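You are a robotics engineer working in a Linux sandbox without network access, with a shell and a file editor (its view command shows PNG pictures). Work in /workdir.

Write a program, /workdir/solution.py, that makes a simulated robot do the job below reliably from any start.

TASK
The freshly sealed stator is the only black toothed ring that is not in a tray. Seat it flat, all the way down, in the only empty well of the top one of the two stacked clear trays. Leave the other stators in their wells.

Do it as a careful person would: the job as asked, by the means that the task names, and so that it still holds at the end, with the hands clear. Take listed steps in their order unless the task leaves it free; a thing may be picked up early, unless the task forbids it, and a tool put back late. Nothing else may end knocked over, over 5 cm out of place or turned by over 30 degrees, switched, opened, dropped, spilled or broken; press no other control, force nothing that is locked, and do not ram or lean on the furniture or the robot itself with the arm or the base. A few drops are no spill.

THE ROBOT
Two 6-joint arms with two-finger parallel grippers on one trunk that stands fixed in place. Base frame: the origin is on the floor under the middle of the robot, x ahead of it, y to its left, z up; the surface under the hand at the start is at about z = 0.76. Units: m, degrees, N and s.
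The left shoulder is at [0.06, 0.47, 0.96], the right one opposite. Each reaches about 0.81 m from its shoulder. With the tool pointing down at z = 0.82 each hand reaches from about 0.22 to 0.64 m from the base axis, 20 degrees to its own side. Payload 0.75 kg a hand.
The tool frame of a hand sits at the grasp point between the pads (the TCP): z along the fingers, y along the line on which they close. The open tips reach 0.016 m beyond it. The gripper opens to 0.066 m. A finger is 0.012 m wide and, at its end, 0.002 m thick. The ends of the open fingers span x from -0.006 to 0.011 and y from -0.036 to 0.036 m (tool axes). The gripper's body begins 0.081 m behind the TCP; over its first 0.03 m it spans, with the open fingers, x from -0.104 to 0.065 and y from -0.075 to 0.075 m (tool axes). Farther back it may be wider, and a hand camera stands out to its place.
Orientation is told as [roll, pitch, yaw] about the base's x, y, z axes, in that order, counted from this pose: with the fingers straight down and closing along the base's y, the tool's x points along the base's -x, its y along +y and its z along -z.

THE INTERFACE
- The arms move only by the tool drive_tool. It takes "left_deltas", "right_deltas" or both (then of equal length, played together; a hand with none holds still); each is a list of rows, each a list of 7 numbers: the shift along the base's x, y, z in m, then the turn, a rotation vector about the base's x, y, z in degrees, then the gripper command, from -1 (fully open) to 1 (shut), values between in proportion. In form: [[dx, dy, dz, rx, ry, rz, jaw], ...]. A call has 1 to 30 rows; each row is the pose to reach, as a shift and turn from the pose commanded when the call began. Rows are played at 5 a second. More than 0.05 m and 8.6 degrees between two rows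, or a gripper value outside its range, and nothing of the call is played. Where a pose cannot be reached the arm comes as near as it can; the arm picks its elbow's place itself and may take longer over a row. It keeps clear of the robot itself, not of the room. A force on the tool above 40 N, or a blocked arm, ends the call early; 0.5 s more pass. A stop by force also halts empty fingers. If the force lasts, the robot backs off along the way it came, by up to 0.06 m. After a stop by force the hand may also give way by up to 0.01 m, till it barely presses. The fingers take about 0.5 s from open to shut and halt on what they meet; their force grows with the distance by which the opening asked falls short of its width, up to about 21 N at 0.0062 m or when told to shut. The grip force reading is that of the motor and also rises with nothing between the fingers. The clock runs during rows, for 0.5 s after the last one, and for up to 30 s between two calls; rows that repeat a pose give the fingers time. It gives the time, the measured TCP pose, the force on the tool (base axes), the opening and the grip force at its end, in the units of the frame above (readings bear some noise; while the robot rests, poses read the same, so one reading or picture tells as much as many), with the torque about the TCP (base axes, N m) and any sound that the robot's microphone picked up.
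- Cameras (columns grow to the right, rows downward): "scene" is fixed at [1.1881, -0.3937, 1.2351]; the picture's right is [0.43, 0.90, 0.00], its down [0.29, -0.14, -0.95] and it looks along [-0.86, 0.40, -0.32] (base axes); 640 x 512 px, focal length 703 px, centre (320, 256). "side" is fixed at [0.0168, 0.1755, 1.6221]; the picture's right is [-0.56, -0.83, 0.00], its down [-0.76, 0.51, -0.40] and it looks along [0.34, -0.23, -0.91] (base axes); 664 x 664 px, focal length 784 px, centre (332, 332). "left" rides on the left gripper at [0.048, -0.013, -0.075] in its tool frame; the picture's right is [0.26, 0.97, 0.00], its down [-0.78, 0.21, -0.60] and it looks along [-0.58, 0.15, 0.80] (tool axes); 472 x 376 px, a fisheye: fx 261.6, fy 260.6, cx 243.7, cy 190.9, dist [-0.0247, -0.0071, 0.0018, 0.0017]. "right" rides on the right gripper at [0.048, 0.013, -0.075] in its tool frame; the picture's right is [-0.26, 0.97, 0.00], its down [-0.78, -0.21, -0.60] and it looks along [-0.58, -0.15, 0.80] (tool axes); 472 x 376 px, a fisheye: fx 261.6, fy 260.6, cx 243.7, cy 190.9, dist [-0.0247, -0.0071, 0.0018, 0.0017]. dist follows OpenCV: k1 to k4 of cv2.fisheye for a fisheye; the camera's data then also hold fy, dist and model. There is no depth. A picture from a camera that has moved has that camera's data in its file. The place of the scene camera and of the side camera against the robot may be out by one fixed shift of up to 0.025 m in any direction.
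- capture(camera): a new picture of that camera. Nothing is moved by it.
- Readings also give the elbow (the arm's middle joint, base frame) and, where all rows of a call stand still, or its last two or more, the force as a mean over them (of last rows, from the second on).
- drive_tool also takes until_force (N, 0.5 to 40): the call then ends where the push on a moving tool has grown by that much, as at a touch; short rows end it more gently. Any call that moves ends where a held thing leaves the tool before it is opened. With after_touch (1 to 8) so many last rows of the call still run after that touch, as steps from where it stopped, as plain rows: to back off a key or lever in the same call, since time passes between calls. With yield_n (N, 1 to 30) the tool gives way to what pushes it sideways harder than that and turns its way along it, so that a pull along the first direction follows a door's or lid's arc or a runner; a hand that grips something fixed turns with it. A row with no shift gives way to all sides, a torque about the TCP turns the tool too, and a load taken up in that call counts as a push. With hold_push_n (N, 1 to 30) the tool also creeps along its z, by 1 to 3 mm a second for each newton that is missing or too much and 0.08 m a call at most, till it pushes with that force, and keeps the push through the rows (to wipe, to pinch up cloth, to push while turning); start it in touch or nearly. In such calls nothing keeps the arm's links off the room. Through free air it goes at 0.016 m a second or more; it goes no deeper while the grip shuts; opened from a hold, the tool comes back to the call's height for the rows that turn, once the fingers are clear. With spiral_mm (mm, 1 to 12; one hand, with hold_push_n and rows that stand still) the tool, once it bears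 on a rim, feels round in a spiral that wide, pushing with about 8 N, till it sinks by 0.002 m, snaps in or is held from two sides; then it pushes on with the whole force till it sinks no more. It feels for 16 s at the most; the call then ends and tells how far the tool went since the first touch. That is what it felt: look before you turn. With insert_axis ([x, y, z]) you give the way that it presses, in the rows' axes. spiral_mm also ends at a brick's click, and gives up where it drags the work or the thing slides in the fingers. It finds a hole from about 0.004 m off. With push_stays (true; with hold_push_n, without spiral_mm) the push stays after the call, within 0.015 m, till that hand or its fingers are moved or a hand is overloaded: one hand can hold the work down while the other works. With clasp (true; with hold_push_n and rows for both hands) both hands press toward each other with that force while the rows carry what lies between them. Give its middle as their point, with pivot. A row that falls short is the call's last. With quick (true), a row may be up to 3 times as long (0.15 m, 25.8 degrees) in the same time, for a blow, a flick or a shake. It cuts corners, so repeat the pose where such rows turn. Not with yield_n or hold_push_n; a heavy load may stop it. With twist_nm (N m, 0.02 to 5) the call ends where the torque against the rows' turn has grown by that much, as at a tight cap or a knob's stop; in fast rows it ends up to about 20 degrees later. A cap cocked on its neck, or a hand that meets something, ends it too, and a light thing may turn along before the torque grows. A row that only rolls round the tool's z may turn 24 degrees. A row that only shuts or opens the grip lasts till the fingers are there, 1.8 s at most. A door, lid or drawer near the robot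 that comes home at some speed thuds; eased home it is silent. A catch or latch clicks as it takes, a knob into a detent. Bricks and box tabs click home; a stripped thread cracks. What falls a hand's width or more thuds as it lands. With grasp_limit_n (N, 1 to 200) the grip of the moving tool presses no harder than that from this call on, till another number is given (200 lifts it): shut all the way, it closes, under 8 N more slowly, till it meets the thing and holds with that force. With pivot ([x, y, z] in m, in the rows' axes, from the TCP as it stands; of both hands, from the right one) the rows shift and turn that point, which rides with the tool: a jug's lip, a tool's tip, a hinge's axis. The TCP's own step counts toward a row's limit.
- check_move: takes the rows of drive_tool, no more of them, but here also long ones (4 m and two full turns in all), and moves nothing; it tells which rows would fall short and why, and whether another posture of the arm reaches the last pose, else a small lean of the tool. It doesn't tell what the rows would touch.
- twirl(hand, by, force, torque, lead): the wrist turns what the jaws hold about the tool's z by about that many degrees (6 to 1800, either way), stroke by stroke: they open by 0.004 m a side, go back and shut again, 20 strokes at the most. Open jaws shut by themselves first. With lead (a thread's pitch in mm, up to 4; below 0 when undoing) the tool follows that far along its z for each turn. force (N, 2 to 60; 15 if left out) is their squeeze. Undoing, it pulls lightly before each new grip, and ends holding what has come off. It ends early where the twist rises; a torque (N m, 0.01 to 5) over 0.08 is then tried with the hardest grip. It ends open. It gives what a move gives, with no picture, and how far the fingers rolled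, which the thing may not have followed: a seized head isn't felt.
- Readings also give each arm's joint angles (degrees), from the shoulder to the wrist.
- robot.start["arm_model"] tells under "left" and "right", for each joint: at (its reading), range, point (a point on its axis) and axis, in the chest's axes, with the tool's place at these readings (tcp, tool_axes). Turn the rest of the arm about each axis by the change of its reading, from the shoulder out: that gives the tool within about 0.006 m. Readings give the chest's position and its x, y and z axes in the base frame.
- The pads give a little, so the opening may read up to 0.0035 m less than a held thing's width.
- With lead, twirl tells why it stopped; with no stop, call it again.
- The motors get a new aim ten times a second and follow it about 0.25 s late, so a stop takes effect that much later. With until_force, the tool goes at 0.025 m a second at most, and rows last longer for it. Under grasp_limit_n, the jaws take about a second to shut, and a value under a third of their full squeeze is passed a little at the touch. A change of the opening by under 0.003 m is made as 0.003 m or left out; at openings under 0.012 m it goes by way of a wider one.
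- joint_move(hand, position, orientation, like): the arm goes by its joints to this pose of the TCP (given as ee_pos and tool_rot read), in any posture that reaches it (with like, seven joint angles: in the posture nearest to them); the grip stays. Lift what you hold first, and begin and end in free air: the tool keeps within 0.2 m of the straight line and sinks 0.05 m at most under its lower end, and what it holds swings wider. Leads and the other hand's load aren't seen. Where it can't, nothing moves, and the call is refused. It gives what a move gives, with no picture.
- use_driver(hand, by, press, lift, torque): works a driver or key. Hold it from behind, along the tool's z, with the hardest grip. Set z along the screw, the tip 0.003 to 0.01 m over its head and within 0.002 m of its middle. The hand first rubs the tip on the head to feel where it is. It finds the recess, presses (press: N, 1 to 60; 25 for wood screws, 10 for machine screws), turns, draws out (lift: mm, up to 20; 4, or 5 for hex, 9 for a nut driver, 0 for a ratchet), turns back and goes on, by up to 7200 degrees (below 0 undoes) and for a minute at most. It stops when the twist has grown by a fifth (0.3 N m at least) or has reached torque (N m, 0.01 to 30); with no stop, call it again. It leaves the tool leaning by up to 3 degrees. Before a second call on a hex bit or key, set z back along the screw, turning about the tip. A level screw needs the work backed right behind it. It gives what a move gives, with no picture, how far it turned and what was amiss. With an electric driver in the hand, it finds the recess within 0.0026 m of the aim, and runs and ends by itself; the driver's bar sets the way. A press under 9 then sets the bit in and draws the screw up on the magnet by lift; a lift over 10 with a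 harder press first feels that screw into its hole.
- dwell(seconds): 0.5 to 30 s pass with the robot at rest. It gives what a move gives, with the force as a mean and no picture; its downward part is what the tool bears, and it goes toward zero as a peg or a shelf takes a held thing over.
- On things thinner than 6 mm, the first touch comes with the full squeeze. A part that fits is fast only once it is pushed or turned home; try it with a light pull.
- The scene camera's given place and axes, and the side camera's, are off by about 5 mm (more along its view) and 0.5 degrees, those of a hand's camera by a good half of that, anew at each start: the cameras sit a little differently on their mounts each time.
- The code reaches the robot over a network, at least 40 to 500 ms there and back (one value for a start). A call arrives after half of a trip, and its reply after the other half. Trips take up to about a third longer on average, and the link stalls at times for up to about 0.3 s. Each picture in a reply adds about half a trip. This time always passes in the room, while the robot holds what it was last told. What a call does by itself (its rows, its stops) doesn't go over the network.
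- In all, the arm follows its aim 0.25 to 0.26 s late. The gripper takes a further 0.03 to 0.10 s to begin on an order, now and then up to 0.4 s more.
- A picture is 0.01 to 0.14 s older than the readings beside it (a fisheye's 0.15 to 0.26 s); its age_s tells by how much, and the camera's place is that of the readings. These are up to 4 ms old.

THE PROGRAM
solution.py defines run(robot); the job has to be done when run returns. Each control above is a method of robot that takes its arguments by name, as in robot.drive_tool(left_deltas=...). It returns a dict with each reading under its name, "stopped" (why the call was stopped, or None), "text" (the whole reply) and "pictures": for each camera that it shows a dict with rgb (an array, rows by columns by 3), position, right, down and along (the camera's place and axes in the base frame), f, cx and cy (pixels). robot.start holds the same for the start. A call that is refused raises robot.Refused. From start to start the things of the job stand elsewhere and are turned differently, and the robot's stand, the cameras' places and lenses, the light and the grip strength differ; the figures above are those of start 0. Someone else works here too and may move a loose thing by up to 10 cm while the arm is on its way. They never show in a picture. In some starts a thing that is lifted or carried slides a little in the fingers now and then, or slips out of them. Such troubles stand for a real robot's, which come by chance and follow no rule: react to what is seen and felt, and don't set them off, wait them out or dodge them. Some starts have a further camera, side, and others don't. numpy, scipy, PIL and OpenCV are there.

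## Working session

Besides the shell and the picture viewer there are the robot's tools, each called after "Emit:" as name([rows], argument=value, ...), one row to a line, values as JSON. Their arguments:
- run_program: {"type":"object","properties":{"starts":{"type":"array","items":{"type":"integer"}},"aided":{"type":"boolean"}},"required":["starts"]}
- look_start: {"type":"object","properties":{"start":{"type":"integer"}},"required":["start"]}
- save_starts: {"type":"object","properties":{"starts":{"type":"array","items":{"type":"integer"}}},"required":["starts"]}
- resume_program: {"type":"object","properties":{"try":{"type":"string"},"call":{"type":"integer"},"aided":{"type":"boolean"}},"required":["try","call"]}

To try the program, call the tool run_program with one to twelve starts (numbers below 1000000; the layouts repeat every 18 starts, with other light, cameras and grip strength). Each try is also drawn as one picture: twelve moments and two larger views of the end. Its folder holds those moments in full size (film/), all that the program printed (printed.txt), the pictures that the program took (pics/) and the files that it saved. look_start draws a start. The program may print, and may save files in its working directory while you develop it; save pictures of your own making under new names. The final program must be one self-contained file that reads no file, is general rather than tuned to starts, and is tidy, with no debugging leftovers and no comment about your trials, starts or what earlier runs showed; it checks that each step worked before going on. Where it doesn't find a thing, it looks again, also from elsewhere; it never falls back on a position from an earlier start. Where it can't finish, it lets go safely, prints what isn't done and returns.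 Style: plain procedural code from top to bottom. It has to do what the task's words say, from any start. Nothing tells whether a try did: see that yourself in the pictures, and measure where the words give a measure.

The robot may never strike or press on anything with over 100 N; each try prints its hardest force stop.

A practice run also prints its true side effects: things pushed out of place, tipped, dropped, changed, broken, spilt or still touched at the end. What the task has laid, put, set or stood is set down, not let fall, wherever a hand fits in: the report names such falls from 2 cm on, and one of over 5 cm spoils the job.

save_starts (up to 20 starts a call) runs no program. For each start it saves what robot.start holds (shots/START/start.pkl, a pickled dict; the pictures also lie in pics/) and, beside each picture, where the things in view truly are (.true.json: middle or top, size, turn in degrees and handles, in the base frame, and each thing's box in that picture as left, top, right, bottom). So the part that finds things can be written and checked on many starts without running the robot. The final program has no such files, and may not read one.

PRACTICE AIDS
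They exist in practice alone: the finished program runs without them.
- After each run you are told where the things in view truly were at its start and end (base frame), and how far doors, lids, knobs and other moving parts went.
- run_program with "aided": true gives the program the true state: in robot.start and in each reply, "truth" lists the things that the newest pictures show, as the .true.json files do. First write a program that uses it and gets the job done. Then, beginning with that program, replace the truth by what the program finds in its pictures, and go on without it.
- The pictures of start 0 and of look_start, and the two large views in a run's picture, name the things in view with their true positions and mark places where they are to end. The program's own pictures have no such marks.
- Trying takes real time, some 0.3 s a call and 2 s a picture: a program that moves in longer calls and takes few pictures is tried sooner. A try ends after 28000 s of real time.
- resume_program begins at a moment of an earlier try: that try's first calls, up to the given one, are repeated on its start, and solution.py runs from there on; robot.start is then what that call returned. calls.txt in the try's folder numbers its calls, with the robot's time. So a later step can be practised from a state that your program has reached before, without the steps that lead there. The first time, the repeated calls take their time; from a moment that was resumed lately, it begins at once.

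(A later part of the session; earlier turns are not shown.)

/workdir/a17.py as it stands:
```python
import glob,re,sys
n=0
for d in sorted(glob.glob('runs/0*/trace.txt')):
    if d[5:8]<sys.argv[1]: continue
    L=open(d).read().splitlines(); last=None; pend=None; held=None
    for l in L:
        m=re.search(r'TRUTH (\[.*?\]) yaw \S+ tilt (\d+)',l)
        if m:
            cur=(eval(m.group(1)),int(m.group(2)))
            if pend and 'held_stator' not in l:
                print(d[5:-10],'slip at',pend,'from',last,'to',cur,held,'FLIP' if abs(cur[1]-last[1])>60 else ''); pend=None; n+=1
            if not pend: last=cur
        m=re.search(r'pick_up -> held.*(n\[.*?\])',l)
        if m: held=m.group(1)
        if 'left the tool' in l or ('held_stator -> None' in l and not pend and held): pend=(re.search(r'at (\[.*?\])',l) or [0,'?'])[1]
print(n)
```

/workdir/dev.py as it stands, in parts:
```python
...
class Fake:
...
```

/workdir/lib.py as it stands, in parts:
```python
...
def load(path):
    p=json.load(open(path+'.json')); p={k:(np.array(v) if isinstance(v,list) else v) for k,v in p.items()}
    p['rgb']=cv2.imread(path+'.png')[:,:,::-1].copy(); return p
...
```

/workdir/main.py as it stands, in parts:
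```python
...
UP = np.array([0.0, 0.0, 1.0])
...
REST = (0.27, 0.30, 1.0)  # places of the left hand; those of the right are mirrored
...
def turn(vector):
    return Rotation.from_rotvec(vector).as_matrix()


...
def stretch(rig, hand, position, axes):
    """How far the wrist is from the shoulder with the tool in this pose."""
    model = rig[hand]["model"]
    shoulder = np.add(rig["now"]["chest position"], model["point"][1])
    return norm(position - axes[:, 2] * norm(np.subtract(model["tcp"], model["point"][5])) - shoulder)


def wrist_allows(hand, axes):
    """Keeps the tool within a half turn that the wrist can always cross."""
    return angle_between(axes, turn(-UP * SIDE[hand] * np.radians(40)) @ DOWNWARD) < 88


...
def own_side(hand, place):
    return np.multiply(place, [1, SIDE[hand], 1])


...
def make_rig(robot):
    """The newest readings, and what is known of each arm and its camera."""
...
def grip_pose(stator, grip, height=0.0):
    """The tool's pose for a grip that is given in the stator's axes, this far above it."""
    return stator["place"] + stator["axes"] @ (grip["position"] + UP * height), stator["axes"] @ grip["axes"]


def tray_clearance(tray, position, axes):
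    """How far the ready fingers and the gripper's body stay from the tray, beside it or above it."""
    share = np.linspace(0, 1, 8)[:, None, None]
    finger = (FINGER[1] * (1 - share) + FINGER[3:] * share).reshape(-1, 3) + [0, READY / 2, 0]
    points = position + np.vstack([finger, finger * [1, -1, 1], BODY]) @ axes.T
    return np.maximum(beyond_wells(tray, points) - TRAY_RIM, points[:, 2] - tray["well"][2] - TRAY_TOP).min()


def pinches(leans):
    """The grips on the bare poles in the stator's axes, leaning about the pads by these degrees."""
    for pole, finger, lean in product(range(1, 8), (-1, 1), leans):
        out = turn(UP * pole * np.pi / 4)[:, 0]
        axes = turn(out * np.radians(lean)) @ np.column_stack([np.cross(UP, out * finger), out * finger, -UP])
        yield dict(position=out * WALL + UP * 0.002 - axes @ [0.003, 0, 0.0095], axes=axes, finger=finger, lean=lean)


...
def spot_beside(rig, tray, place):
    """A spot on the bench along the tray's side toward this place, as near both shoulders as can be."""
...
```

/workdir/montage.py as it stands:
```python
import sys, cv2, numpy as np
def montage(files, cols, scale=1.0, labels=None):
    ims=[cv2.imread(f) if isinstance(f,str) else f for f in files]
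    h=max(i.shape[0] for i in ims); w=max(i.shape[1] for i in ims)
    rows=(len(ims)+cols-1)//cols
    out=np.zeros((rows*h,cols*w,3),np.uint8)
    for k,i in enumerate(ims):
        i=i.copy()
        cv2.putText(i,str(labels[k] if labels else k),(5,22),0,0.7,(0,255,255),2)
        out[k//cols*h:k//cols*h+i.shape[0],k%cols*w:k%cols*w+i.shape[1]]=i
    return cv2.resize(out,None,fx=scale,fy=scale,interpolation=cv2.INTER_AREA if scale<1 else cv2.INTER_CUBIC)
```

View /workdir/tmp/m.png

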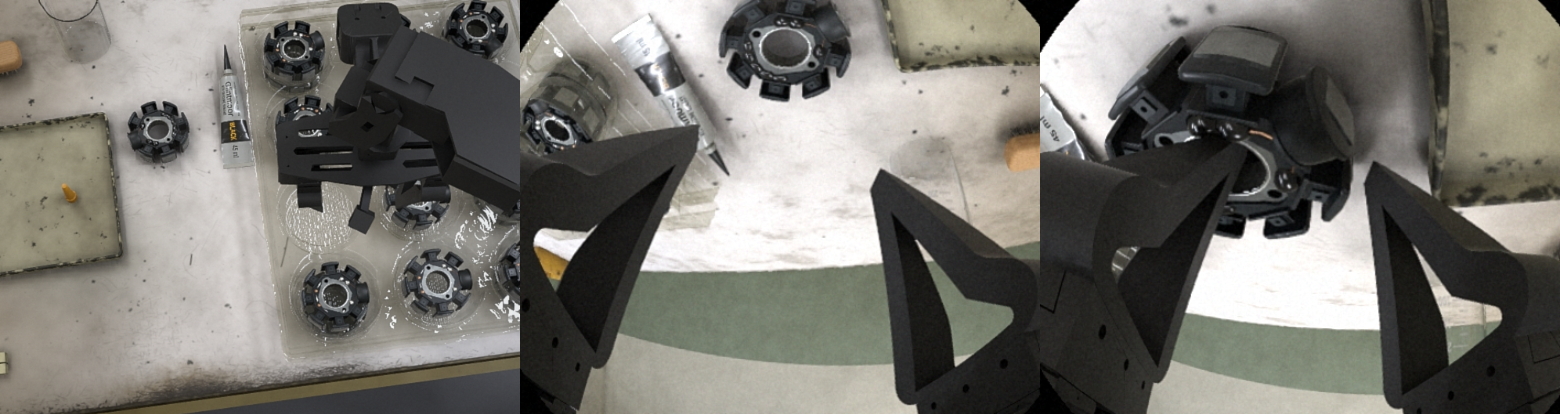

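Emit:
run_program(starts=[112,113,114,115,116,117,118,119,120,121,122,123], aided=true)

```text
start 112: the program ran to its end; ended at 159 s after 93 calls; force stops 0; side effects: none; picture: runs/020_start112/film.png
truly, at the start (base frame, m): sealed stator middle [0.258, 0.2, 0.773], turned -42.0 degrees; upper tray empty well top [0.4, -0.054, 0.789], turned -90.0 degrees; bare stator middle [0.29, -0.054, 0.802], turned -90.0 degrees; bare stator middle [0.288, -0.056, 0.774], turned -109.0 degrees; bare stator middle [0.29, -0.175, 0.802], turned -90.0 degrees; nozzle cap middle [0.47, 0.25, 0.784], turned -90.0 degrees; bare stator middle [0.4, -0.173, 0.802], turned -90.0 degrees; upper stator tray middle [0.454, -0.175, 0.805], turned -90.0 degrees; drip pan middle [0.478, 0.31, 0.768], turned -89.0 degrees; bare stator middle [0.51, -0.055, 0.802], turned 160.0 degrees; grooved block middle [0.27, 0.35, 0.765], turned -90.0 degrees; lower stator tray middle [0.453, -0.176, 0.778], turned -90.0 degrees; bare stator middle [0.29, -0.293, 0.802], turned -90.0 degrees; bare stator middle [0.508, -0.055, 0.774], turned -7.0 degrees; bare stator middle [0.508, -0.176, 0.802], turned -165.0 degrees; sealant tube middle [0.562, 0.11, 0.77], turned 0.0 degrees
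truly, at the end (base frame, m): sealed stator middle [0.403, -0.054, 0.802], turned -45.0 degrees; upper tray empty well top [0.399, -0.054, 0.789], turned -90.0 degrees; bare stator middle [0.29, -0.054, 0.802], turned -90.0 degrees; bare stator middle [0.29, -0.175, 0.802], turned -90.0 degrees; bare stator middle [0.288, -0.056, 0.774], turned -109.0 degrees; grooved block middle [0.27, 0.35, 0.765], turned -90.0 degrees; bare stator middle [0.4, -0.173, 0.802], turned -90.0 degrees; upper stator tray middle [0.454, -0.175, 0.805], turned -90.0 degrees; bare stator middle [0.51, -0.055, 0.802], turned 160.0 degrees; lower stator tray middle [0.453, -0.176, 0.778], turned -90.0 degrees; bare stator middle [0.508, -0.175, 0.802], turned -165.0 degrees; bare stator middle [0.508, -0.055, 0.774], turned -7.0 degrees; nozzle cap middle [0.47, 0.25, 0.784], turned -90.0 degrees; bare stator middle [0.29, -0.293, 0.802], turned -90.0 degrees; bare stator middle [0.4, -0.293, 0.802], turned -90.0 degrees; bare stator middle [0.509, -0.175, 0.774], turned 130.0 degrees
  pick_up -> None 
  pick_up -> held([  3.  -25.9  11.3] n[-1.5 -1.1]) 
  pick_up -> held([  4.9 -24.8  11.2] n[-14.1   1.5]) 
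  is_seated -> True off [ 7.6  1.5 -4.7]
Done: the sealed stator lies flat in the well, level with its neighbours.
cpu 39 s

start 113: the program ran to its end; ended at 123 s after 70 calls; force stops 0; side effects: none; picture: runs/020_start113/film.png
truly, at the start (base frame, m): sealed stator middle [0.234, 0.134, 0.773], turned -5.0 degrees; upper tray empty well top [0.4, -0.104, 0.789], turned -90.0 degrees; bare stator middle [0.29, -0.104, 0.802], turned -90.0 degrees; bare stator middle [0.288, -0.106, 0.774], turned -109.0 degrees; bare stator middle [0.29, -0.225, 0.802], turned -90.0 degrees; bare stator middle [0.4, -0.223, 0.802], turned -90.0 degrees; nozzle cap middle [0.47, 0.2, 0.784], turned -90.0 degrees; bare stator middle [0.51, -0.105, 0.802], turned 160.0 degrees; upper stator tray middle [0.455, -0.224, 0.805], turned -90.0 degrees; grooved block middle [0.27, 0.3, 0.765], turned -90.0 degrees; drip pan middle [0.477, 0.26, 0.768], turned -88.0 degrees; bare stator middle [0.508, -0.105, 0.774], turned -7.0 degrees; lower stator tray middle [0.454, -0.226, 0.778], turned -90.0 degrees; bare stator middle [0.508, -0.225, 0.802], turned -165.0 degrees; bare stator middle [0.509, -0.225, 0.774], turned 130.0 degrees; bare stator middle [0.29, -0.343, 0.802], turned -90.0 degrees
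truly, at the end (base frame, m): sealed stator middle [0.398, -0.104, 0.802], turned 9.0 degrees; upper tray empty well top [0.397, -0.105, 0.789], turned -90.0 degrees; bare stator middle [0.288, -0.105, 0.802], turned -89.0 degrees; bare stator middle [0.289, -0.227, 0.802], turned -89.0 degrees; bare stator middle [0.398, -0.224, 0.802], turned -89.0 degrees; bare stator middle [0.288, -0.106, 0.774], turned -109.0 degrees; grooved block middle [0.27, 0.3, 0.765], turned -90.0 degrees; upper stator tray middle [0.453, -0.225, 0.805], turned -90.0 degrees; bare stator middle [0.508, -0.105, 0.802], turned 161.0 degrees; lower stator tray middle [0.453, -0.225, 0.778], turned -90.0 degrees; bare stator middle [0.507, -0.225, 0.802], turned -164.0 degrees; bare stator middle [0.508, -0.105, 0.774], turned -7.0 degrees; bare stator middle [0.29, -0.345, 0.802], turned -89.0 degrees; bare stator middle [0.4, -0.344, 0.802], turned -89.0 degrees; bare stator middle [0.509, -0.225, 0.774], turned 130.0 degrees; rag middle [0.311, 0.499, 0.769], its own corners [[0.231, 0.51, 0.761], [0.24, 0.42, 0.767], [0.399, 0.51, 0.766], [0.377, 0.563, 0.76]], 59% lying open
  pick_up -> held([  3.2 -25.4  10. ] n[-3.7 -0.6]) 
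  pick_up -> held([  3.6 -25.4  11.5] n[-4.8 -0.3]) 
  is_seated -> True off [ 3.4  1.2 -2.9]
Done: the sealed stator lies flat in the well, level with its neighbours.
cpu 27 s

start 114: the program ran to its end; ended at 213 s after 129 calls; force stops 0; side effects: none; picture: runs/020_start114/film.png
truly, at the start (base frame, m): sealed stator middle [0.333, 0.073, 0.773], turned -95.0 degrees; upper tray empty well top [0.45, -0.104, 0.789], turned -90.0 degrees; bare stator middle [0.34, -0.104, 0.802], turned -90.0 degrees; bare stator middle [0.34, -0.225, 0.802], turned -90.0 degrees; bare stator middle [0.338, -0.106, 0.774], turned -109.0 degrees; bare stator middle [0.45, -0.223, 0.802], turned -90.0 degrees; upper stator tray middle [0.505, -0.224, 0.805], turned -90.0 degrees; bare stator middle [0.34, -0.343, 0.802], turned -90.0 degrees; bare stator middle [0.56, -0.105, 0.802], turned 160.0 degrees; lower stator tray middle [0.504, -0.226, 0.778], turned -90.0 degrees; nozzle cap middle [0.52, 0.2, 0.784], turned -90.0 degrees; grooved block middle [0.32, 0.3, 0.765], turned -90.0 degrees; bare stator middle [0.558, -0.225, 0.802], turned -165.0 degrees; bare stator middle [0.45, -0.343, 0.802], turned -90.0 degrees; bare stator middle [0.339, -0.346, 0.774], turned 165.0 degrees; bare stator middle [0.558, -0.105, 0.774], turned -7.0 degrees
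truly, at the end (base frame, m): sealed stator middle [0.453, -0.102, 0.802], turned 45.0 degrees; upper tray empty well top [0.449, -0.105, 0.789], turned -90.0 degrees; bare stator middle [0.339, -0.104, 0.802], turned -90.0 degrees; grooved block middle [0.32, 0.3, 0.765], turned -90.0 degrees; bare stator middle [0.34, -0.226, 0.802], turned -90.0 degrees; bare stator middle [0.45, -0.223, 0.802], turned -90.0 degrees; bare stator middle [0.338, -0.106, 0.774], turned -109.0 degrees; upper stator tray middle [0.504, -0.225, 0.805], turned -90.0 degrees; bare stator middle [0.559, -0.105, 0.802], turned 160.0 degrees; lower stator tray middle [0.504, -0.226, 0.778], turned -90.0 degrees; bare stator middle [0.558, -0.225, 0.802], turned -165.0 degrees; bare stator middle [0.558, -0.105, 0.774], turned -7.0 degrees; bare stator middle [0.34, -0.344, 0.802], turned -90.0 degrees; bare stator middle [0.45, -0.343, 0.802], turned -90.0 degrees; rag middle [0.361, 0.499, 0.769], its own corners [[0.281, 0.51, 0.761], [0.29, 0.42, 0.767], [0.449, 0.51, 0.766], [0.427, 0.563, 0.76]], 59% lying open; bare stator middle [0.559, -0.225, 0.774], turned 130.0 degrees
  pick_up -> None 
  pick_up -> held([  2.4 -25.4   9.8] n[-0.9  0.3]) 
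  pick_up -> held([  5.8 -25.2  10.6] n[-14.9   0.2]) 
STOP t104 in drive/move at [0.3987, -0.0686, 0.8856] F [5.1, 4.2, 1.6]: stopped in row 10 (right hand): the held thing left the tool; the commanded
  pick_up -> held([  2.8 -25.6  10.6] n[-1.5 -0.4]) 
  turn_over -> [right, held([  6.7 -24.8  11. ] n[-16.6   0.3])] 
  is_seated -> True off [ 6.3  3.  -2.1]
Done: the sealed stator lies flat in the well, level with its neighbours.
cpu 43 s

start 115: the program ran to its end; ended at 216 s after 126 calls; force stops 0; side effects: none; picture: runs/020_start115/film.png
truly, at the start (base frame, m): sealed stator middle [0.385, 0.041, 0.773], turned 125.0 degrees; upper tray empty well top [0.45, -0.104, 0.789], turned -90.0 degrees; bare stator middle [0.34, -0.225, 0.802], turned -90.0 degrees; bare stator middle [0.34, -0.104, 0.802], turned -90.0 degrees; bare stator middle [0.45, -0.223, 0.802], turned -90.0 degrees; bare stator middle [0.338, -0.106, 0.774], turned -109.0 degrees; upper stator tray middle [0.504, -0.225, 0.805], turned -90.0 degrees; lower stator tray middle [0.503, -0.226, 0.778], turned -90.0 degrees; bare stator middle [0.34, -0.343, 0.802], turned -90.0 degrees; bare stator middle [0.558, -0.226, 0.802], turned -165.0 degrees; bare stator middle [0.45, -0.343, 0.802], turned -90.0 degrees; bare stator middle [0.56, -0.105, 0.802], turned 160.0 degrees; bare stator middle [0.339, -0.346, 0.774], turned 165.0 degrees; bare stator middle [0.559, -0.225, 0.774], turned 130.0 degrees; bare stator middle [0.449, -0.346, 0.774], turned -144.0 degrees; bare stator middle [0.558, -0.105, 0.774], turned -7.0 degrees
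truly, at the end (base frame, m): sealed stator middle [0.449, -0.103, 0.802], turned 136.0 degrees; upper tray empty well top [0.447, -0.105, 0.789], turned -90.0 degrees; bare stator middle [0.337, -0.106, 0.802], turned -89.0 degrees; bare stator middle [0.338, -0.227, 0.802], turned -89.0 degrees; grooved block middle [0.32, 0.3, 0.765], turned -90.0 degrees; bare stator middle [0.448, -0.224, 0.802], turned -89.0 degrees; bare stator middle [0.338, -0.106, 0.774], turned -109.0 degrees; upper stator tray middle [0.502, -0.225, 0.805], turned -90.0 degrees; bare stator middle [0.557, -0.105, 0.802], turned 161.0 degrees; lower stator tray middle [0.503, -0.226, 0.778], turned -90.0 degrees; bare stator middle [0.557, -0.225, 0.802], turned -164.0 degrees; bare stator middle [0.558, -0.105, 0.774], turned -7.0 degrees; bare stator middle [0.34, -0.345, 0.802], turned -89.0 degrees; rag middle [0.361, 0.499, 0.769], its own corners [[0.281, 0.51, 0.761], [0.29, 0.42, 0.767], [0.449, 0.51, 0.766], [0.427, 0.562, 0.76]], 59% lying open; bare stator middle [0.449, -0.344, 0.802], turned -89.0 degrees; bare stator middle [0.559, -0.225, 0.774], turned 130.0 degrees
  pick_up -> None 
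  pick_up -> held([  4.9 -25.1  11.4] n[-19.3   0.4]) 
STOP t66 in drive/move at [0.4688, 0.0468, 0.827] F [-8.8, 9.1, -0.8]: stopped in row 1 (left hand): the held thing left the tool; the commanded p
  pick_up -> held([  5.2 -25.3  10.2] n[-19.3   0.3]) 
  pick_up -> held([  4.2 -25.2  10.6] n[-13.2  -0.4]) 
STOP t153 in drive/move at [0.3244, 0.0518, 0.8562] F [-4.1, -7.6, -1.6]: stopped in row 6 (right hand): the held thing left the tool; the commanded 
  pick_up -> held([  4.4 -25.1   8.8] n[-13.3   1. ]) 
  is_seated -> True off [ 4.3  2.6 -4.3]
Done: the sealed stator lies flat in the well, level with its neighbours.
cpu 52 s

start 116: the program ran to its end; ended at 133 s after 69 calls; force stops 0; side effects: none; picture: runs/020_start116/film.png
truly, at the start (base frame, m): sealed stator middle [0.382, 0.071, 0.773], turned -63.0 degrees; upper tray empty well top [0.45, -0.104, 0.789], turned -90.0 degrees; bare stator middle [0.34, -0.104, 0.802], turned -90.0 degrees; bare stator middle [0.34, -0.225, 0.802], turned -90.0 degrees; bare stator middle [0.338, -0.106, 0.774], turned -109.0 degrees; bare stator middle [0.45, -0.223, 0.802], turned -90.0 degrees; bare stator middle [0.34, -0.343, 0.802], turned -90.0 degrees; grooved block middle [0.32, 0.3, 0.765], turned -90.0 degrees; upper stator tray middle [0.505, -0.224, 0.805], turned -90.0 degrees; bare stator middle [0.339, -0.346, 0.774], turned 165.0 degrees; lower stator tray middle [0.504, -0.226, 0.778], turned -90.0 degrees; nozzle cap middle [0.52, 0.2, 0.784], turned -90.0 degrees; bare stator middle [0.56, -0.105, 0.802], turned 160.0 degrees; bare stator middle [0.45, -0.343, 0.802], turned -90.0 degrees; bare stator middle [0.558, -0.225, 0.802], turned -165.0 degrees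; bare stator middle [0.558, -0.105, 0.774], turned -7.0 degrees
truly, at the end (base frame, m): sealed stator middle [0.454, -0.103, 0.802], turned -45.0 degrees; upper tray empty well top [0.45, -0.104, 0.789], turned -90.0 degrees; bare stator middle [0.34, -0.104, 0.802], turned -90.0 degrees; bare stator middle [0.34, -0.225, 0.802], turned -90.0 degrees; bare stator middle [0.45, -0.223, 0.802], turned -90.0 degrees; bare stator middle [0.338, -0.106, 0.774], turned -109.0 degrees; grooved block middle [0.32, 0.3, 0.765], turned -90.0 degrees; upper stator tray middle [0.504, -0.224, 0.805], turned -90.0 degrees; bare stator middle [0.56, -0.105, 0.802], turned 160.0 degrees; lower stator tray middle [0.504, -0.225, 0.778], turned -90.0 degrees; bare stator middle [0.558, -0.225, 0.802], turned -165.0 degrees; bare stator middle [0.558, -0.105, 0.774], turned -7.0 degrees; bare stator middle [0.34, -0.343, 0.802], turned -90.0 degrees; bare stator middle [0.45, -0.343, 0.802], turned -90.0 degrees; bare stator middle [0.559, -0.225, 0.774], turned 130.0 degrees; rag middle [0.361, 0.499, 0.769], its own corners [[0.281, 0.51, 0.761], [0.29, 0.42, 0.767], [0.449, 0.51, 0.766], [0.427, 0.563, 0.76]], 59% lying open
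  pick_up -> held([  2.6 -25.7  11.5] n[-1.3 -0.3]) 
  pick_up -> held([  4.7 -25.7  10.6] n[-14.4   1.3]) 
  is_seated -> True off [ 6.   2.3 -1.9]
Done: the sealed stator lies flat in the well, level with its neighbours.
cpu 27 s

start 117: the program ran to its end; ended at 94 s after 56 calls; force stops 0; side effects: none; picture: runs/020_start117/film.png
truly, at the start (base frame, m): sealed stator middle [0.264, 0.108, 0.773], turned -134.0 degrees; upper tray empty well top [0.4, -0.104, 0.789], turned -90.0 degrees; nozzle cap middle [0.47, 0.2, 0.784], turned -90.0 degrees; drip pan middle [0.478, 0.26, 0.768], turned -89.0 degrees; bare stator middle [0.29, -0.104, 0.802], turned -90.0 degrees; bare stator middle [0.29, -0.225, 0.802], turned -90.0 degrees; bare stator middle [0.4, -0.223, 0.802], turned -90.0 degrees; grooved block middle [0.27, 0.3, 0.765], turned -90.0 degrees; bare stator middle [0.288, -0.106, 0.774], turned -109.0 degrees; upper stator tray middle [0.454, -0.225, 0.805], turned -90.0 degrees; sealant tube middle [0.562, 0.06, 0.77], turned 0.0 degrees; bare stator middle [0.29, -0.343, 0.802], turned -90.0 degrees; lower stator tray middle [0.453, -0.226, 0.778], turned -90.0 degrees; bare stator middle [0.51, -0.105, 0.802], turned 160.0 degrees; bare stator middle [0.4, -0.343, 0.802], turned -90.0 degrees; bare stator middle [0.508, -0.226, 0.802], turned -165.0 degrees
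truly, at the end (base frame, m): sealed stator middle [0.401, -0.106, 0.802], turned -135.0 degrees; upper tray empty well top [0.396, -0.105, 0.789], turned -90.0 degrees; bare stator middle [0.288, -0.105, 0.802], turned -90.0 degrees; grooved block middle [0.27, 0.3, 0.765], turned -90.0 degrees; bare stator middle [0.289, -0.226, 0.802], turned -90.0 degrees; bare stator middle [0.288, -0.106, 0.774], turned -109.0 degrees; bare stator middle [0.399, -0.223, 0.802], turned -90.0 degrees; upper stator tray middle [0.452, -0.224, 0.805], turned -90.0 degrees; bare stator middle [0.508, -0.105, 0.802], turned 160.0 degrees; lower stator tray middle [0.453, -0.226, 0.778], turned -90.0 degrees; bare stator middle [0.507, -0.225, 0.802], turned -165.0 degrees; rag middle [0.311, 0.499, 0.769], its own corners [[0.231, 0.51, 0.761], [0.24, 0.42, 0.767], [0.399, 0.51, 0.766], [0.377, 0.562, 0.76]], 59% lying open; bare stator middle [0.508, -0.105, 0.774], turned -7.0 degrees; bare stator middle [0.29, -0.344, 0.802], turned -90.0 degrees; bare stator middle [0.399, -0.343, 0.802], turned -89.0 degrees; nozzle cap middle [0.47, 0.2, 0.784], turned -90.0 degrees
truly, parts that move: test button slides from 0 (shut) to 4 (open) mm: -0 at the start, -0 to -0 on the way, -0 at the end
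  pick_up -> held([  6.3 -24.8  11.7] n[-18.8   0.2]) 
STOP t31 in drive/move at [0.2442, 0.1016, 0.8459] F [-6.1, -18.6, -1.8]: stopped in row 6 (right hand): the held thing left the tool; the commanded 
  pick_up -> held([  5.9 -25.3  11.9] n[-17.   -0.7]) 
  is_seated -> True off [ 6.  -0.7 -5.3]
Done: the sealed stator lies flat in the well, level with its neighbours.
cpu 30 s

start 118: the program ran to its end; ended at 166 s after 100 calls; force stops 0; side effects: none; picture: runs/020_start118/film.png
truly, at the start (base frame, m): sealed stator middle [0.374, 0.058, 0.773], turned -111.0 degrees; upper tray empty well top [0.4, -0.104, 0.789], turned -90.0 degrees; bare stator middle [0.29, -0.104, 0.802], turned -90.0 degrees; nozzle cap middle [0.47, 0.2, 0.784], turned -90.0 degrees; bare stator middle [0.29, -0.225, 0.802], turned -90.0 degrees; bare stator middle [0.288, -0.106, 0.774], turned -109.0 degrees; grooved block middle [0.27, 0.3, 0.765], turned -90.0 degrees; bare stator middle [0.4, -0.223, 0.802], turned -90.0 degrees; drip pan middle [0.477, 0.26, 0.768], turned -88.0 degrees; sealant tube middle [0.562, 0.06, 0.77], turned 0.0 degrees; bare stator middle [0.51, -0.105, 0.802], turned 160.0 degrees; upper stator tray middle [0.455, -0.224, 0.805], turned -90.0 degrees; bare stator middle [0.29, -0.343, 0.802], turned -90.0 degrees; bare stator middle [0.508, -0.105, 0.774], turned -7.0 degrees; lower stator tray middle [0.454, -0.226, 0.778], turned -90.0 degrees; bare stator middle [0.289, -0.346, 0.774], turned 165.0 degrees
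truly, at the end (base frame, m): sealed stator middle [0.399, -0.106, 0.802], turned 100.0 degrees; upper tray empty well top [0.398, -0.106, 0.789], turned -90.0 degrees; bare stator middle [0.288, -0.106, 0.802], turned -89.0 degrees; bare stator middle [0.289, -0.227, 0.802], turned -90.0 degrees; grooved block middle [0.27, 0.3, 0.765], turned -90.0 degrees; bare stator middle [0.288, -0.106, 0.774], turned -109.0 degrees; bare stator middle [0.399, -0.224, 0.802], turned -90.0 degrees; upper stator tray middle [0.453, -0.226, 0.805], turned -90.0 degrees; bare stator middle [0.508, -0.105, 0.802], turned 161.0 degrees; lower stator tray middle [0.453, -0.226, 0.778], turned -90.0 degrees; bare stator middle [0.507, -0.226, 0.802], turned -164.0 degrees; bare stator middle [0.508, -0.105, 0.774], turned -7.0 degrees; bare stator middle [0.29, -0.345, 0.802], turned -90.0 degrees; rag middle [0.311, 0.499, 0.769], its own corners [[0.231, 0.51, 0.761], [0.24, 0.42, 0.767], [0.399, 0.51, 0.766], [0.377, 0.563, 0.76]], 59% lying open; bare stator middle [0.4, -0.344, 0.802], turned -90.0 degrees; bare stator middle [0.509, -0.225, 0.774], turned 130.0 degrees
  pick_up -> held([ 5.7 25.2 12.3] n[-17.2   0.5]) 
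STOP t31 in drive/move at [0.381, 0.0426, 0.87] F [-6.0, -12.0, -1.9]: stopped in row 7 (right hand): the held thing left the tool; the commanded 
  pick_up -> None 
  pick_up -> None 
  pick_up -> held([  4.  -25.5   9.9] n[-8.5  0.6]) 
  pick_up -> held([ 4.1 25.7  9.8] n[-9.5 -1. ]) 
  is_seated -> True off [ 3.5  0.8 -4.1]
Done: the sealed stator lies flat in the well, level with its neighbours.
cpu 45 s

start 119: the program ran to its end; ended at 87 s after 47 calls; force stops 0; side effects: none; picture: runs/020_start119/film.png
truly, at the start (base frame, m): sealed stator middle [0.274, 0.115, 0.773], turned 146.0 degrees; upper tray empty well top [0.4, -0.104, 0.789], turned -90.0 degrees; bare stator middle [0.29, -0.104, 0.802], turned -90.0 degrees; bare stator middle [0.288, -0.106, 0.774], turned -109.0 degrees; bare stator middle [0.29, -0.225, 0.802], turned -90.0 degrees; bare stator middle [0.4, -0.223, 0.802], turned -90.0 degrees; upper stator tray middle [0.454, -0.225, 0.805], turned -90.0 degrees; bare stator middle [0.51, -0.105, 0.802], turned 160.0 degrees; lower stator tray middle [0.453, -0.226, 0.778], turned -90.0 degrees; bare stator middle [0.29, -0.343, 0.802], turned -90.0 degrees; bare stator middle [0.508, -0.105, 0.774], turned -7.0 degrees; grooved block middle [0.27, 0.3, 0.765], turned -90.0 degrees; bare stator middle [0.508, -0.226, 0.802], turned -165.0 degrees; nozzle cap middle [0.47, 0.2, 0.784], turned -90.0 degrees; bare stator middle [0.4, -0.343, 0.802], turned -90.0 degrees; bare stator middle [0.289, -0.346, 0.774], turned 165.0 degrees
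truly, at the end (base frame, m): sealed stator middle [0.401, -0.104, 0.802], turned 62.0 degrees; upper tray empty well top [0.398, -0.106, 0.789], turned -90.0 degrees; bare stator middle [0.289, -0.105, 0.802], turned -90.0 degrees; bare stator middle [0.29, -0.227, 0.802], turned -90.0 degrees; bare stator middle [0.399, -0.224, 0.802], turned -90.0 degrees; grooved block middle [0.27, 0.3, 0.765], turned -90.0 degrees; bare stator middle [0.288, -0.106, 0.774], turned -109.0 degrees; upper stator tray middle [0.454, -0.226, 0.805], turned -90.0 degrees; bare stator middle [0.509, -0.105, 0.802], turned 160.0 degrees; lower stator tray middle [0.453, -0.226, 0.778], turned -90.0 degrees; bare stator middle [0.508, -0.226, 0.802], turned -165.0 degrees; bare stator middle [0.508, -0.105, 0.774], turned -7.0 degrees; bare stator middle [0.29, -0.345, 0.802], turned -90.0 degrees; rag middle [0.311, 0.499, 0.769], its own corners [[0.231, 0.51, 0.761], [0.24, 0.42, 0.767], [0.399, 0.51, 0.766], [0.377, 0.562, 0.76]], 59% lying open; bare stator middle [0.4, -0.344, 0.802], turned -90.0 degrees; bare stator middle [0.508, -0.226, 0.774], turned 130.0 degrees
  pick_up -> None 
  pick_up -> held([ 3.8 25.9  9.3] n[-9.  -0.7]) 
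  is_seated -> True off [ 4.5  2.4 -1.9]
Done: the sealed stator lies flat in the well, level with its neighbours.
cpu 29 s

start 120: the program ran to its end; ended at 79 s after 49 calls; force stops 0; side effects: none; picture: runs/020_start120/film.png
truly, at the start (base frame, m): sealed stator middle [0.305, 0.155, 0.773], turned -166.0 degrees; upper tray empty well top [0.45, -0.104, 0.789], turned -90.0 degrees; bare stator middle [0.34, -0.104, 0.802], turned -90.0 degrees; bare stator middle [0.338, -0.106, 0.774], turned -109.0 degrees; nozzle cap middle [0.52, 0.2, 0.784], turned -90.0 degrees; bare stator middle [0.34, -0.225, 0.802], turned -90.0 degrees; grooved block middle [0.32, 0.3, 0.765], turned -90.0 degrees; bare stator middle [0.45, -0.223, 0.802], turned -90.0 degrees; drip pan middle [0.527, 0.26, 0.768], turned -88.0 degrees; upper stator tray middle [0.505, -0.224, 0.805], turned -90.0 degrees; bare stator middle [0.56, -0.105, 0.802], turned 160.0 degrees; lower stator tray middle [0.504, -0.226, 0.778], turned -90.0 degrees; bare stator middle [0.34, -0.343, 0.802], turned -90.0 degrees; sealant tube middle [0.612, 0.06, 0.77], turned 0.0 degrees; bare stator middle [0.558, -0.105, 0.774], turned -7.0 degrees; bare stator middle [0.558, -0.225, 0.802], turned -165.0 degrees
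truly, at the end (base frame, m): sealed stator middle [0.453, -0.102, 0.802], turned -149.0 degrees; upper tray empty well top [0.451, -0.106, 0.789], turned -90.0 degrees; bare stator middle [0.341, -0.105, 0.802], turned -90.0 degrees; bare stator middle [0.341, -0.226, 0.802], turned -90.0 degrees; bare stator middle [0.338, -0.106, 0.774], turned -109.0 degrees; grooved block middle [0.32, 0.3, 0.765], turned -90.0 degrees; bare stator middle [0.451, -0.224, 0.802], turned -90.0 degrees; upper stator tray middle [0.506, -0.227, 0.805], turned -90.0 degrees; bare stator middle [0.561, -0.106, 0.802], turned 160.0 degrees; lower stator tray middle [0.504, -0.225, 0.778], turned -90.0 degrees; bare stator middle [0.559, -0.227, 0.802], turned -165.0 degrees; bare stator middle [0.558, -0.105, 0.774], turned -7.0 degrees; bare stator middle [0.341, -0.344, 0.802], turned -90.0 degrees; bare stator middle [0.451, -0.344, 0.802], turned -90.0 degrees; bare stator middle [0.559, -0.225, 0.774], turned 130.0 degrees; rag middle [0.361, 0.499, 0.769], its own corners [[0.281, 0.51, 0.761], [0.29, 0.42, 0.767], [0.449, 0.51, 0.766], [0.427, 0.563, 0.76]], 59% lying open
  pick_up -> None 
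  pick_up -> held([ 4.6 25.3  8.6] n[-15.2  -1.1]) 
  is_seated -> True off [ 4.   4.7 -2.9]
Done: the sealed stator lies flat in the well, level with its neighbours.
cpu 30 s

start 121: the program ran to its end; ended at 60 s after 36 calls; force stops 0; side effects: none; picture: runs/020_start121/film.png
truly, at the start (base frame, m): sealed stator middle [0.268, -0.002, 0.773], turned 123.0 degrees; upper tray empty well top [0.4, -0.154, 0.789], turned -90.0 degrees; bare stator middle [0.4, -0.273, 0.802], turned -90.0 degrees; upper stator tray middle [0.454, -0.275, 0.805], turned -90.0 degrees; bare stator middle [0.29, -0.275, 0.802], turned -90.0 degrees; bare stator middle [0.4, -0.393, 0.802], turned -90.0 degrees; bare stator middle [0.29, -0.393, 0.802], turned -90.0 degrees; lower stator tray middle [0.453, -0.276, 0.778], turned -90.0 degrees; bare stator middle [0.508, -0.276, 0.802], turned -165.0 degrees; bare stator middle [0.399, -0.396, 0.774], turned -144.0 degrees; bare stator middle [0.51, -0.395, 0.802], turned 70.0 degrees; bare stator middle [0.289, -0.396, 0.774], turned 165.0 degrees; bare stator middle [0.29, -0.154, 0.802], turned -90.0 degrees; bare stator middle [0.509, -0.275, 0.774], turned 130.0 degrees; nozzle cap middle [0.47, 0.15, 0.784], turned -90.0 degrees; bare stator middle [0.509, -0.395, 0.774], turned -93.0 degrees
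truly, at the end (base frame, m): sealed stator middle [0.401, -0.155, 0.802], turned 9.0 degrees; upper tray empty well top [0.399, -0.156, 0.789], turned -90.0 degrees; bare stator middle [0.289, -0.155, 0.802], turned -90.0 degrees; bare stator middle [0.289, -0.277, 0.802], turned -90.0 degrees; bare stator middle [0.399, -0.274, 0.802], turned -90.0 degrees; bare stator middle [0.288, -0.156, 0.774], turned -109.0 degrees; grooved block middle [0.27, 0.25, 0.765], turned -90.0 degrees; upper stator tray middle [0.454, -0.276, 0.805], turned -90.0 degrees; bare stator middle [0.509, -0.155, 0.802], turned 160.0 degrees; rag middle [0.311, 0.449, 0.769], its own corners [[0.231, 0.46, 0.761], [0.24, 0.37, 0.767], [0.399, 0.46, 0.766], [0.377, 0.512, 0.76]], 59% lying open; lower stator tray middle [0.453, -0.276, 0.778], turned -90.0 degrees; bare stator middle [0.508, -0.276, 0.802], turned -165.0 degrees; bare stator middle [0.508, -0.155, 0.774], turned -7.0 degrees; bare stator middle [0.29, -0.395, 0.802], turned -90.0 degrees; bare stator middle [0.4, -0.394, 0.802], turned -90.0 degrees; bare stator middle [0.509, -0.275, 0.774], turned 130.0 degrees
truly, parts that move: test button slides from 0 (shut) to 4 (open) mm: -0 at the start, -0 to -0 on the way, -0 at the end
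  pick_up -> held([ 2.  25.  10.6] n[-1.2 -0.2]) 
  is_seated -> True off [ 4.8  1.3 -3.5]
Done: the sealed stator lies flat in the well, level with its neighbours.
cpu 23 s

start 122: the program ran to its end; ended at 62 s after 36 calls; force stops 0; side effects: none; picture: runs/020_start122/film.png
truly, at the start (base frame, m): sealed stator middle [0.271, 0.056, 0.773], turned 83.0 degrees; upper tray empty well top [0.4, -0.154, 0.789], turned -90.0 degrees; upper stator tray middle [0.455, -0.274, 0.805], turned -90.0 degrees; nozzle cap middle [0.47, 0.15, 0.784], turned -90.0 degrees; bare stator middle [0.4, -0.273, 0.802], turned -90.0 degrees; bare stator middle [0.508, -0.275, 0.802], turned -165.0 degrees; bare stator middle [0.4, -0.393, 0.802], turned -90.0 degrees; bare stator middle [0.51, -0.395, 0.802], turned 70.0 degrees; lower stator tray middle [0.454, -0.276, 0.778], turned -90.0 degrees; grooved block middle [0.27, 0.25, 0.765], turned -90.0 degrees; bare stator middle [0.509, -0.275, 0.774], turned 130.0 degrees; drip pan middle [0.477, 0.21, 0.768], turned -88.0 degrees; bare stator middle [0.399, -0.396, 0.774], turned -144.0 degrees; bare stator middle [0.29, -0.275, 0.802], turned -90.0 degrees; bare stator middle [0.509, -0.395, 0.774], turned -93.0 degrees; bare stator middle [0.29, -0.393, 0.802], turned -90.0 degrees
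truly, at the end (base frame, m): sealed stator middle [0.401, -0.151, 0.802], turned 75.0 degrees; upper tray empty well top [0.4, -0.155, 0.789], turned -90.0 degrees; bare stator middle [0.29, -0.154, 0.802], turned -90.0 degrees; bare stator middle [0.29, -0.275, 0.802], turned -90.0 degrees; grooved block middle [0.27, 0.25, 0.765], turned -90.0 degrees; bare stator middle [0.4, -0.273, 0.802], turned -90.0 degrees; bare stator middle [0.288, -0.156, 0.774], turned -109.0 degrees; upper stator tray middle [0.455, -0.275, 0.805], turned -90.0 degrees; bare stator middle [0.51, -0.155, 0.802], turned 160.0 degrees; rag middle [0.311, 0.449, 0.769], its own corners [[0.231, 0.46, 0.761], [0.24, 0.37, 0.767], [0.399, 0.46, 0.766], [0.377, 0.513, 0.76]], 59% lying open; lower stator tray middle [0.454, -0.275, 0.778], turned -90.0 degrees; bare stator middle [0.508, -0.276, 0.802], turned -165.0 degrees; bare stator middle [0.508, -0.155, 0.774], turned -7.0 degrees; bare stator middle [0.29, -0.393, 0.802], turned -90.0 degrees; bare stator middle [0.4, -0.393, 0.802], turned -90.0 degrees; bare stator middle [0.509, -0.275, 0.774], turned 130.0 degrees
truly, parts that move: test button slides from 0 (shut) to 4 (open) mm: -0 at the start, -0 to -0 on the way, -0 at the end
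  pick_up -> held([ 4.7 25.4 12.4] n[-14.3  -0.1]) 
  is_seated -> True off [ 2.3  4.7 -3.3]
Done: the sealed stator lies flat in the well, level with its neighbours.
cpu 24 s

start 123: the program ran to its end; ended at 144 s after 93 calls; force stops 0; side effects: none; picture: runs/020_start123/film.png
truly, at the start (base frame, m): sealed stator middle [0.251, 0.13, 0.773], turned 118.0 degrees; upper tray empty well top [0.4, -0.054, 0.789], turned -90.0 degrees; bare stator middle [0.29, -0.054, 0.802], turned -90.0 degrees; bare stator middle [0.29, -0.175, 0.802], turned -90.0 degrees; bare stator middle [0.4, -0.173, 0.802], turned -90.0 degrees; nozzle cap middle [0.47, 0.25, 0.784], turned -90.0 degrees; upper stator tray middle [0.454, -0.175, 0.805], turned -90.0 degrees; bare stator middle [0.288, -0.056, 0.774], turned -109.0 degrees; drip pan middle [0.478, 0.31, 0.768], turned -89.0 degrees; lower stator tray middle [0.453, -0.176, 0.778], turned -90.0 degrees; bare stator middle [0.51, -0.055, 0.802], turned 160.0 degrees; bare stator middle [0.508, -0.176, 0.802], turned -165.0 degrees; bare stator middle [0.29, -0.293, 0.802], turned -90.0 degrees; bare stator middle [0.4, -0.293, 0.802], turned -90.0 degrees; grooved block middle [0.27, 0.35, 0.765], turned -90.0 degrees; bare stator middle [0.508, -0.055, 0.774], turned -7.0 degrees
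truly, at the end (base frame, m): sealed stator middle [0.401, -0.055, 0.802], turned 139.0 degrees; upper tray empty well top [0.402, -0.053, 0.789], turned -90.0 degrees; bare stator middle [0.291, -0.053, 0.802], turned -90.0 degrees; bare stator middle [0.291, -0.174, 0.802], turned -90.0 degrees; grooved block middle [0.27, 0.35, 0.765], turned -90.0 degrees; bare stator middle [0.401, -0.172, 0.802], turned -90.0 degrees; bare stator middle [0.289, -0.055, 0.774], turned -109.0 degrees; upper stator tray middle [0.456, -0.173, 0.805], turned -90.0 degrees; bare stator middle [0.511, -0.054, 0.802], turned 160.0 degrees; lower stator tray middle [0.454, -0.175, 0.778], turned -90.0 degrees; bare stator middle [0.509, -0.175, 0.802], turned -165.0 degrees; bare stator middle [0.508, -0.055, 0.774], turned -7.0 degrees; nozzle cap middle [0.47, 0.25, 0.784], turned -90.0 degrees; bare stator middle [0.29, -0.292, 0.802], turned -90.0 degrees; bare stator middle [0.4, -0.292, 0.802], turned -90.0 degrees; bare stator middle [0.509, -0.175, 0.774], turned 130.0 degrees
  pick_up -> held([  3.6 -25.3   8.4] n[-2.1  0.3]) 
STOP t36 in drive/move at [0.3004, 0.117, 0.8234] F [-1.9, 2.6, -0.5]: stopped in row 5 (left hand): the held thing left the tool; the commanded p
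  pick_up -> held([  3.1 -25.7  11. ] n[-0.3  0.2]) 
  pick_up -> held([ 5.8 25.6 13. ] n[-17.8   0.1]) 
  is_seated -> True off [ 2.1 -1.1 -2.8]
Done: the sealed stator lies flat in the well, level with its neighbours.
cpu 34 s
```

```bash
cd /workdir; cat > a22.py <<'EOF'
from dev import *
import glob,sys
for d in sorted(glob.glob('runs/*/log.pkl')):
    if d[5:8]<sys.argv[1]: continue
    L=pickle.load(open(d,'rb')); first={}; last={}
    for e in L:
        for t in e['truth'] or []:
            if 'stator' in t['name'] and 'tray' not in t['name'] and 'sealed' not in t['name']: continue
            if 'centre' in t: first.setdefault(t['name'],t); last[t['name']]=t
    out=['%s %.0fmm %.0f deg'%(n,1000*norm(np.subtract(last[n]['centre'],first[n]['centre'])),last[n]['yaw']-first[n]['yaw']) for n in first if 'sealed' not in n and 'tray' not in n and norm(np.subtract(last[n]['centre'],first[n]['centre']))>0.0025]
    s=last['sealed stator']; print(d[5:-8],'tilt',s['tilt'],s['centre'][2],out)
EOF
python a22.py 019; python a17.py 020; grep -v "^     track\|^      t" runs/020_start118/trace.txt | cut -c1-170 | grep -v "read_tray\|plan_grip" | sed -n 18,62p
```

```text
019_start100 tilt 0 0.802 ['sealant tube 77mm -1 deg']
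019_start101 tilt 0 0.802 []
019_start102 tilt 0 0.802 []
019_start103 tilt 0 0.802 []
019_start104 tilt 0 0.802 []
019_start105 tilt 0 0.802 []
019_start106 tilt 0 0.802 []
019_start107 tilt 0 0.802 []
019_start108 tilt 0 0.802 []
019_start109 tilt 0 0.802 []
019_start110 tilt 0 0.802 []
019_start111 tilt 0 0.802 []
020_start112 tilt 0 0.802 []
020_start113 tilt 0 0.802 []
020_start114 tilt 0 0.802 []
020_start115 tilt 0 0.802 []
020_start116 tilt 0 0.802 []
020_start117 tilt 0 0.802 []
020_start118 tilt 0 0.802 []
020_start119 tilt 0 0.802 []
020_start120 tilt 0 0.802 []
020_start121 tilt 0 0.802 []
020_start122 tilt 0 0.802 []
020_start123 tilt 0 0.802 []
020_start114 slip at [0.3987, -0.0686, 0.8856] from ([0.348, 0.038, 0.857], 2) to ([0.379, 0.071, 0.773], 180) n[-14.9   0.2] FLIP
020_start115 slip at [0.4688, 0.0468, 0.827] from ([0.484, 0.034, 0.773], 0) to ([0.484, 0.034, 0.773], 0) n[-19.3   0.4] 
020_start115 slip at [0.3244, 0.0518, 0.8562] from ([0.35, 0.052, 0.774], 2) to ([0.341, 0.056, 0.773], 0) n[-13.2  -0.4] 
020_start117 slip at [0.2442, 0.1016, 0.8459] from ([0.267, 0.108, 0.773], 1) to ([0.265, 0.106, 0.773], 0) n[-18.8   0.2] 
020_start118 slip at [0.381, 0.0426, 0.87] from ([0.375, 0.06, 0.774], 2) to ([0.416, 0.039, 0.773], 0) n[-17.2   0.5] 
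020_start123 slip at [0.3004, 0.117, 0.8234] from ([0.249, 0.132, 0.812], 3) to ([0.288, 0.107, 0.773], 0) n[-2.1  0.3] 
6
STOP t31 in drive/move at [0.381, 0.0426, 0.87] F [-6.0, -12.0, -1.9]: stopped in row 7 (right hand): the held thing left the tool; the commanded 
  held_stator -> None held([ 5.7 25.2 12.3] n[-17.2   0.5]) at [0.3668 0.0636 0.8567] gap 0.0
  put_in_well -> True 
    #7 look right overlook TRUTH [0.416, 0.039, 0.773] yaw -131.0 tilt 0
  overlook -> view 
  sealed_in -> fit([0.3976 0.0506 0.7702] n[-2.1 -3. ] yaw 55 s0.84 c0.91) 
  find_sealed -> fit([0.3976 0.0506 0.7702] n[-2.1 -3. ] yaw 55 s0.84 c0.91) 
  is_seated -> False off [  4.1 144.4 -31. ]
  choose_hand -> [right, 0.548] 
    #8 look right pick_up TRUTH [0.416, 0.039, 0.773] yaw -131.0 tilt 0
  pick_up -> None 
    #9 look right overlook TRUTH [0.416, 0.039, 0.773] yaw -131.0 tilt 0
  overlook -> view 
  sealed_in -> fit([0.3987 0.0526 0.7707] n[-2.8 -3.2] yaw 55 s0.82 c0.89) 
  find_sealed -> fit([0.3987 0.0526 0.7707] n[-2.8 -3.2] yaw 55 s0.82 c0.89) 
  is_seated -> False off [  4.6 144.2 -30.5]
  choose_hand -> [right, 0.548] 
    #10 look right pick_up TRUTH [0.416, 0.039, 0.773] yaw -131.0 tilt 0
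  pick_up -> None 
    #11 look right overlook TRUTH [0.416, 0.039, 0.773] yaw -131.0 tilt 0
  overlook -> view 
  sealed_in -> fit([0.3976 0.0521 0.7729] n[-2.2 -3. ] yaw 55 s0.82 c0.94) 
  find_sealed -> fit([0.3976 0.0521 0.7729] n[-2.2 -3. ] yaw 55 s0.82 c0.94) 
  is_seated -> False off [  3.4 143.6 -28.4]
  choose_hand -> [left, 0.548] 
    #12 look left pick_up TRUTH [0.416, 0.039, 0.773] yaw -131.0 tilt 0
    #13 look left pinch TRUTH [0.416, 0.039, 0.773] yaw -131.0 tilt 0
  glint -> 0.011494747744247589 
    #14 look left pinch TRUTH [0.416, 0.039, 0.773] yaw -131.0 tilt 0
    #15 look left pinch TRUTH [0.416, 0.039, 0.773] yaw -131.0 tilt 0
    #16 look left held_stator TRUTH [0.418, 0.038, 0.774] yaw -130.0 tilt 2
  held_stator -> view held([  4.  -25.5   9.9] n[-8.5  0.6]) at [0.4239 0.0477 0.7694] gap 0.0274
  pinch -> held([  4.  -25.5   9.9] n[-8.5  0.6]) 
  pick_up -> held([  4.  -25.5   9.9] n[-8.5  0.6]) 
  spot_beside -> [0.2717 0.0434 0.773 ] 
    #17 look left held_stator TRUTH [0.418, 0.039, 0.813] yaw -130.0 tilt 2
  held_stator -> view held([  3.8 -25.3   9.7] n[-6.5  2. ]) at [0.4232 0.0483 0.8087] gap 0.0271
    #18 look left held_stator TRUTH [0.265, 0.033, 0.82] yaw -129.0 tilt 2
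  held_stator -> view held([  3.1 -25.5  10.2] n[-6.4  2.1]) at [0.2734 0.0429 0.8151] gap 0.0271
  lower -> None 
    #19 look right overlook TRUTH [0.265, 0.028, 0.773] yaw -129.0 tilt 0
  overlook -> view 
  sealed_in -> None 
    #20 look left find_sealed TRUTH [0.265, 0.028, 0.773] yaw -129.0 tilt 0
  sealed_in -> fit([0.2659 0.0382 0.7604] n[2.5 0.4] yaw -126 s0.76 c1.00) 
```

```bash
cd /workdir; for r in 020_start112 020_start123 019_start105 009_start5 020_start115; do echo $r; grep -A60 "spot_beside" runs/$r/trace.txt | grep "spot_beside\|find_sealed ->\|choose_hand\|plan_grip\|look right pick_up" | cut -c1-130 | head -8; done; python - <<'EOF'
from dev import *
rig=make_rig(Fake(5)); 
tray=dict(well=np.array([0.4,-0.054,0.802]),steps=np.array([[0.11,0,0],[0,0.12,0]]),cells=np.array(list(product(range(-1,3),range(-2,1)))),hand='right',normal=UP)
print(spot_beside(rig,tray,own_side('left',REST)))
for x in (0.26,0.29,0.32):
  for y in (0.07,0.09,0.11,0.13):
    out=[]
    for yaw in (0,15,30):
        st=dict(place=np.array([x,y,0.773]),axes=turn(UP*np.radians(yaw)))
        best=min(stretch(rig,'right',p+UP*0.08,a) for g in pinches(range(-20,21,5)) for p,a in [grip_pose(st,g)] if wrist_allows('right',a) and tray_clearance(tray,p,a)>0.002)
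        out.append(round(best,3))
    print(x,y,out)
EOF
```

```text
020_start112
  spot_beside -> [0.2758 0.098  0.773 ] 
  find_sealed -> fit([0.2637 0.091  0.7746] n[ 0.  -3.3] yaw 140 s0.86 c0.45) 
  plan_grip -> grip([18.  17.4 12. ] lean 15) 
  choose_hand -> [right, 0.548] 
  plan_grip -> grip([18.  17.4 12. ] lean 15) 
    #20 look right pick_up TRUTH [0.276, 0.091, 0.773] yaw -44.0 tilt 0
  plan_grip -> grip([-18.  -17.4  12. ] lean 15) 
020_start123
  spot_beside -> [0.2888 0.0959 0.773 ] 
  find_sealed -> fit([0.2845 0.1094 0.7783] n[ 1.4 -3.1] yaw 121 s0.86 c0.84) 
  plan_grip -> None 
  plan_grip -> grip([ 15.6 -19.8  11.5] lean 0) 
  choose_hand -> [left, 0.548] 
  plan_grip -> grip([ 15.6 -19.8  11.5] lean 0) 
  plan_grip -> grip([ 15.6 -19.8  11.5] lean 0) 
  spot_beside -> [0.2891 0.0949 0.773 ] 
019_start105
  spot_beside -> [0.2878 0.0958 0.773 ] 
  find_sealed -> fit([0.2877 0.0998 0.7719] n[-0.2 -4.4] yaw 120 s0.90 c0.78) 
  plan_grip -> grip([-18.  -17.4  12. ] lean 20) 
  choose_hand -> [right, 0.548] 
  plan_grip -> grip([-18.  -17.4  12. ] lean 20) 
    #14 look right pick_up TRUTH [0.289, 0.093, 0.773] yaw 120.0 tilt 0
  plan_grip -> grip([-18.  -17.4  12. ] lean 20) 
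009_start5
020_start115
  spot_beside -> [0.3462 0.0456 0.773 ] 
  find_sealed -> fit([0.4917 0.039  0.7621] n[-3.  -4.5] yaw 130 s0.86 c0.52) 
  plan_grip -> None 
  plan_grip -> None 
  plan_grip -> None 
  plan_grip -> grip([ 18.  -17.4  12. ] lean 20) 
  choose_hand -> [left, 0.585] 
  plan_grip -> grip([ 18.  -17.4  12. ] lean 20) 
[0.29  0.091 0.773]
0.26 0.07 [np.float64(0.511), np.float64(0.514), np.float64(0.514)]
0.26 0.09 [np.float64(0.53), np.float64(0.531), np.float64(0.533)]
0.26 0.11 [np.float64(0.548), np.float64(0.549), np.float64(0.551)]
0.26 0.13 [np.float64(0.567), np.float64(0.568), np.float64(0.57)]
0.29 0.07 [np.float64(0.522), np.float64(0.526), np.float64(0.524)]
0.29 0.09 [np.float64(0.54), np.float64(0.542), np.float64(0.542)]
0.29 0.11 [np.float64(0.559), np.float64(0.56), np.float64(0.561)]
0.29 0.13 [np.float64(0.577), np.float64(0.578), np.float64(0.579)]
0.32 0.07 [np.float64(0.535), np.float64(0.54), np.float64(0.535)]
0.32 0.09 [np.float64(0.552), np.float64(0.555), np.float64(0.553)]
0.32 0.11 [np.float64(0.57), np.float64(0.573), np.float64(0.572)]
0.32 0.13 [np.float64(0.588), np.float64(0.59), np.float64(0.59)]
```

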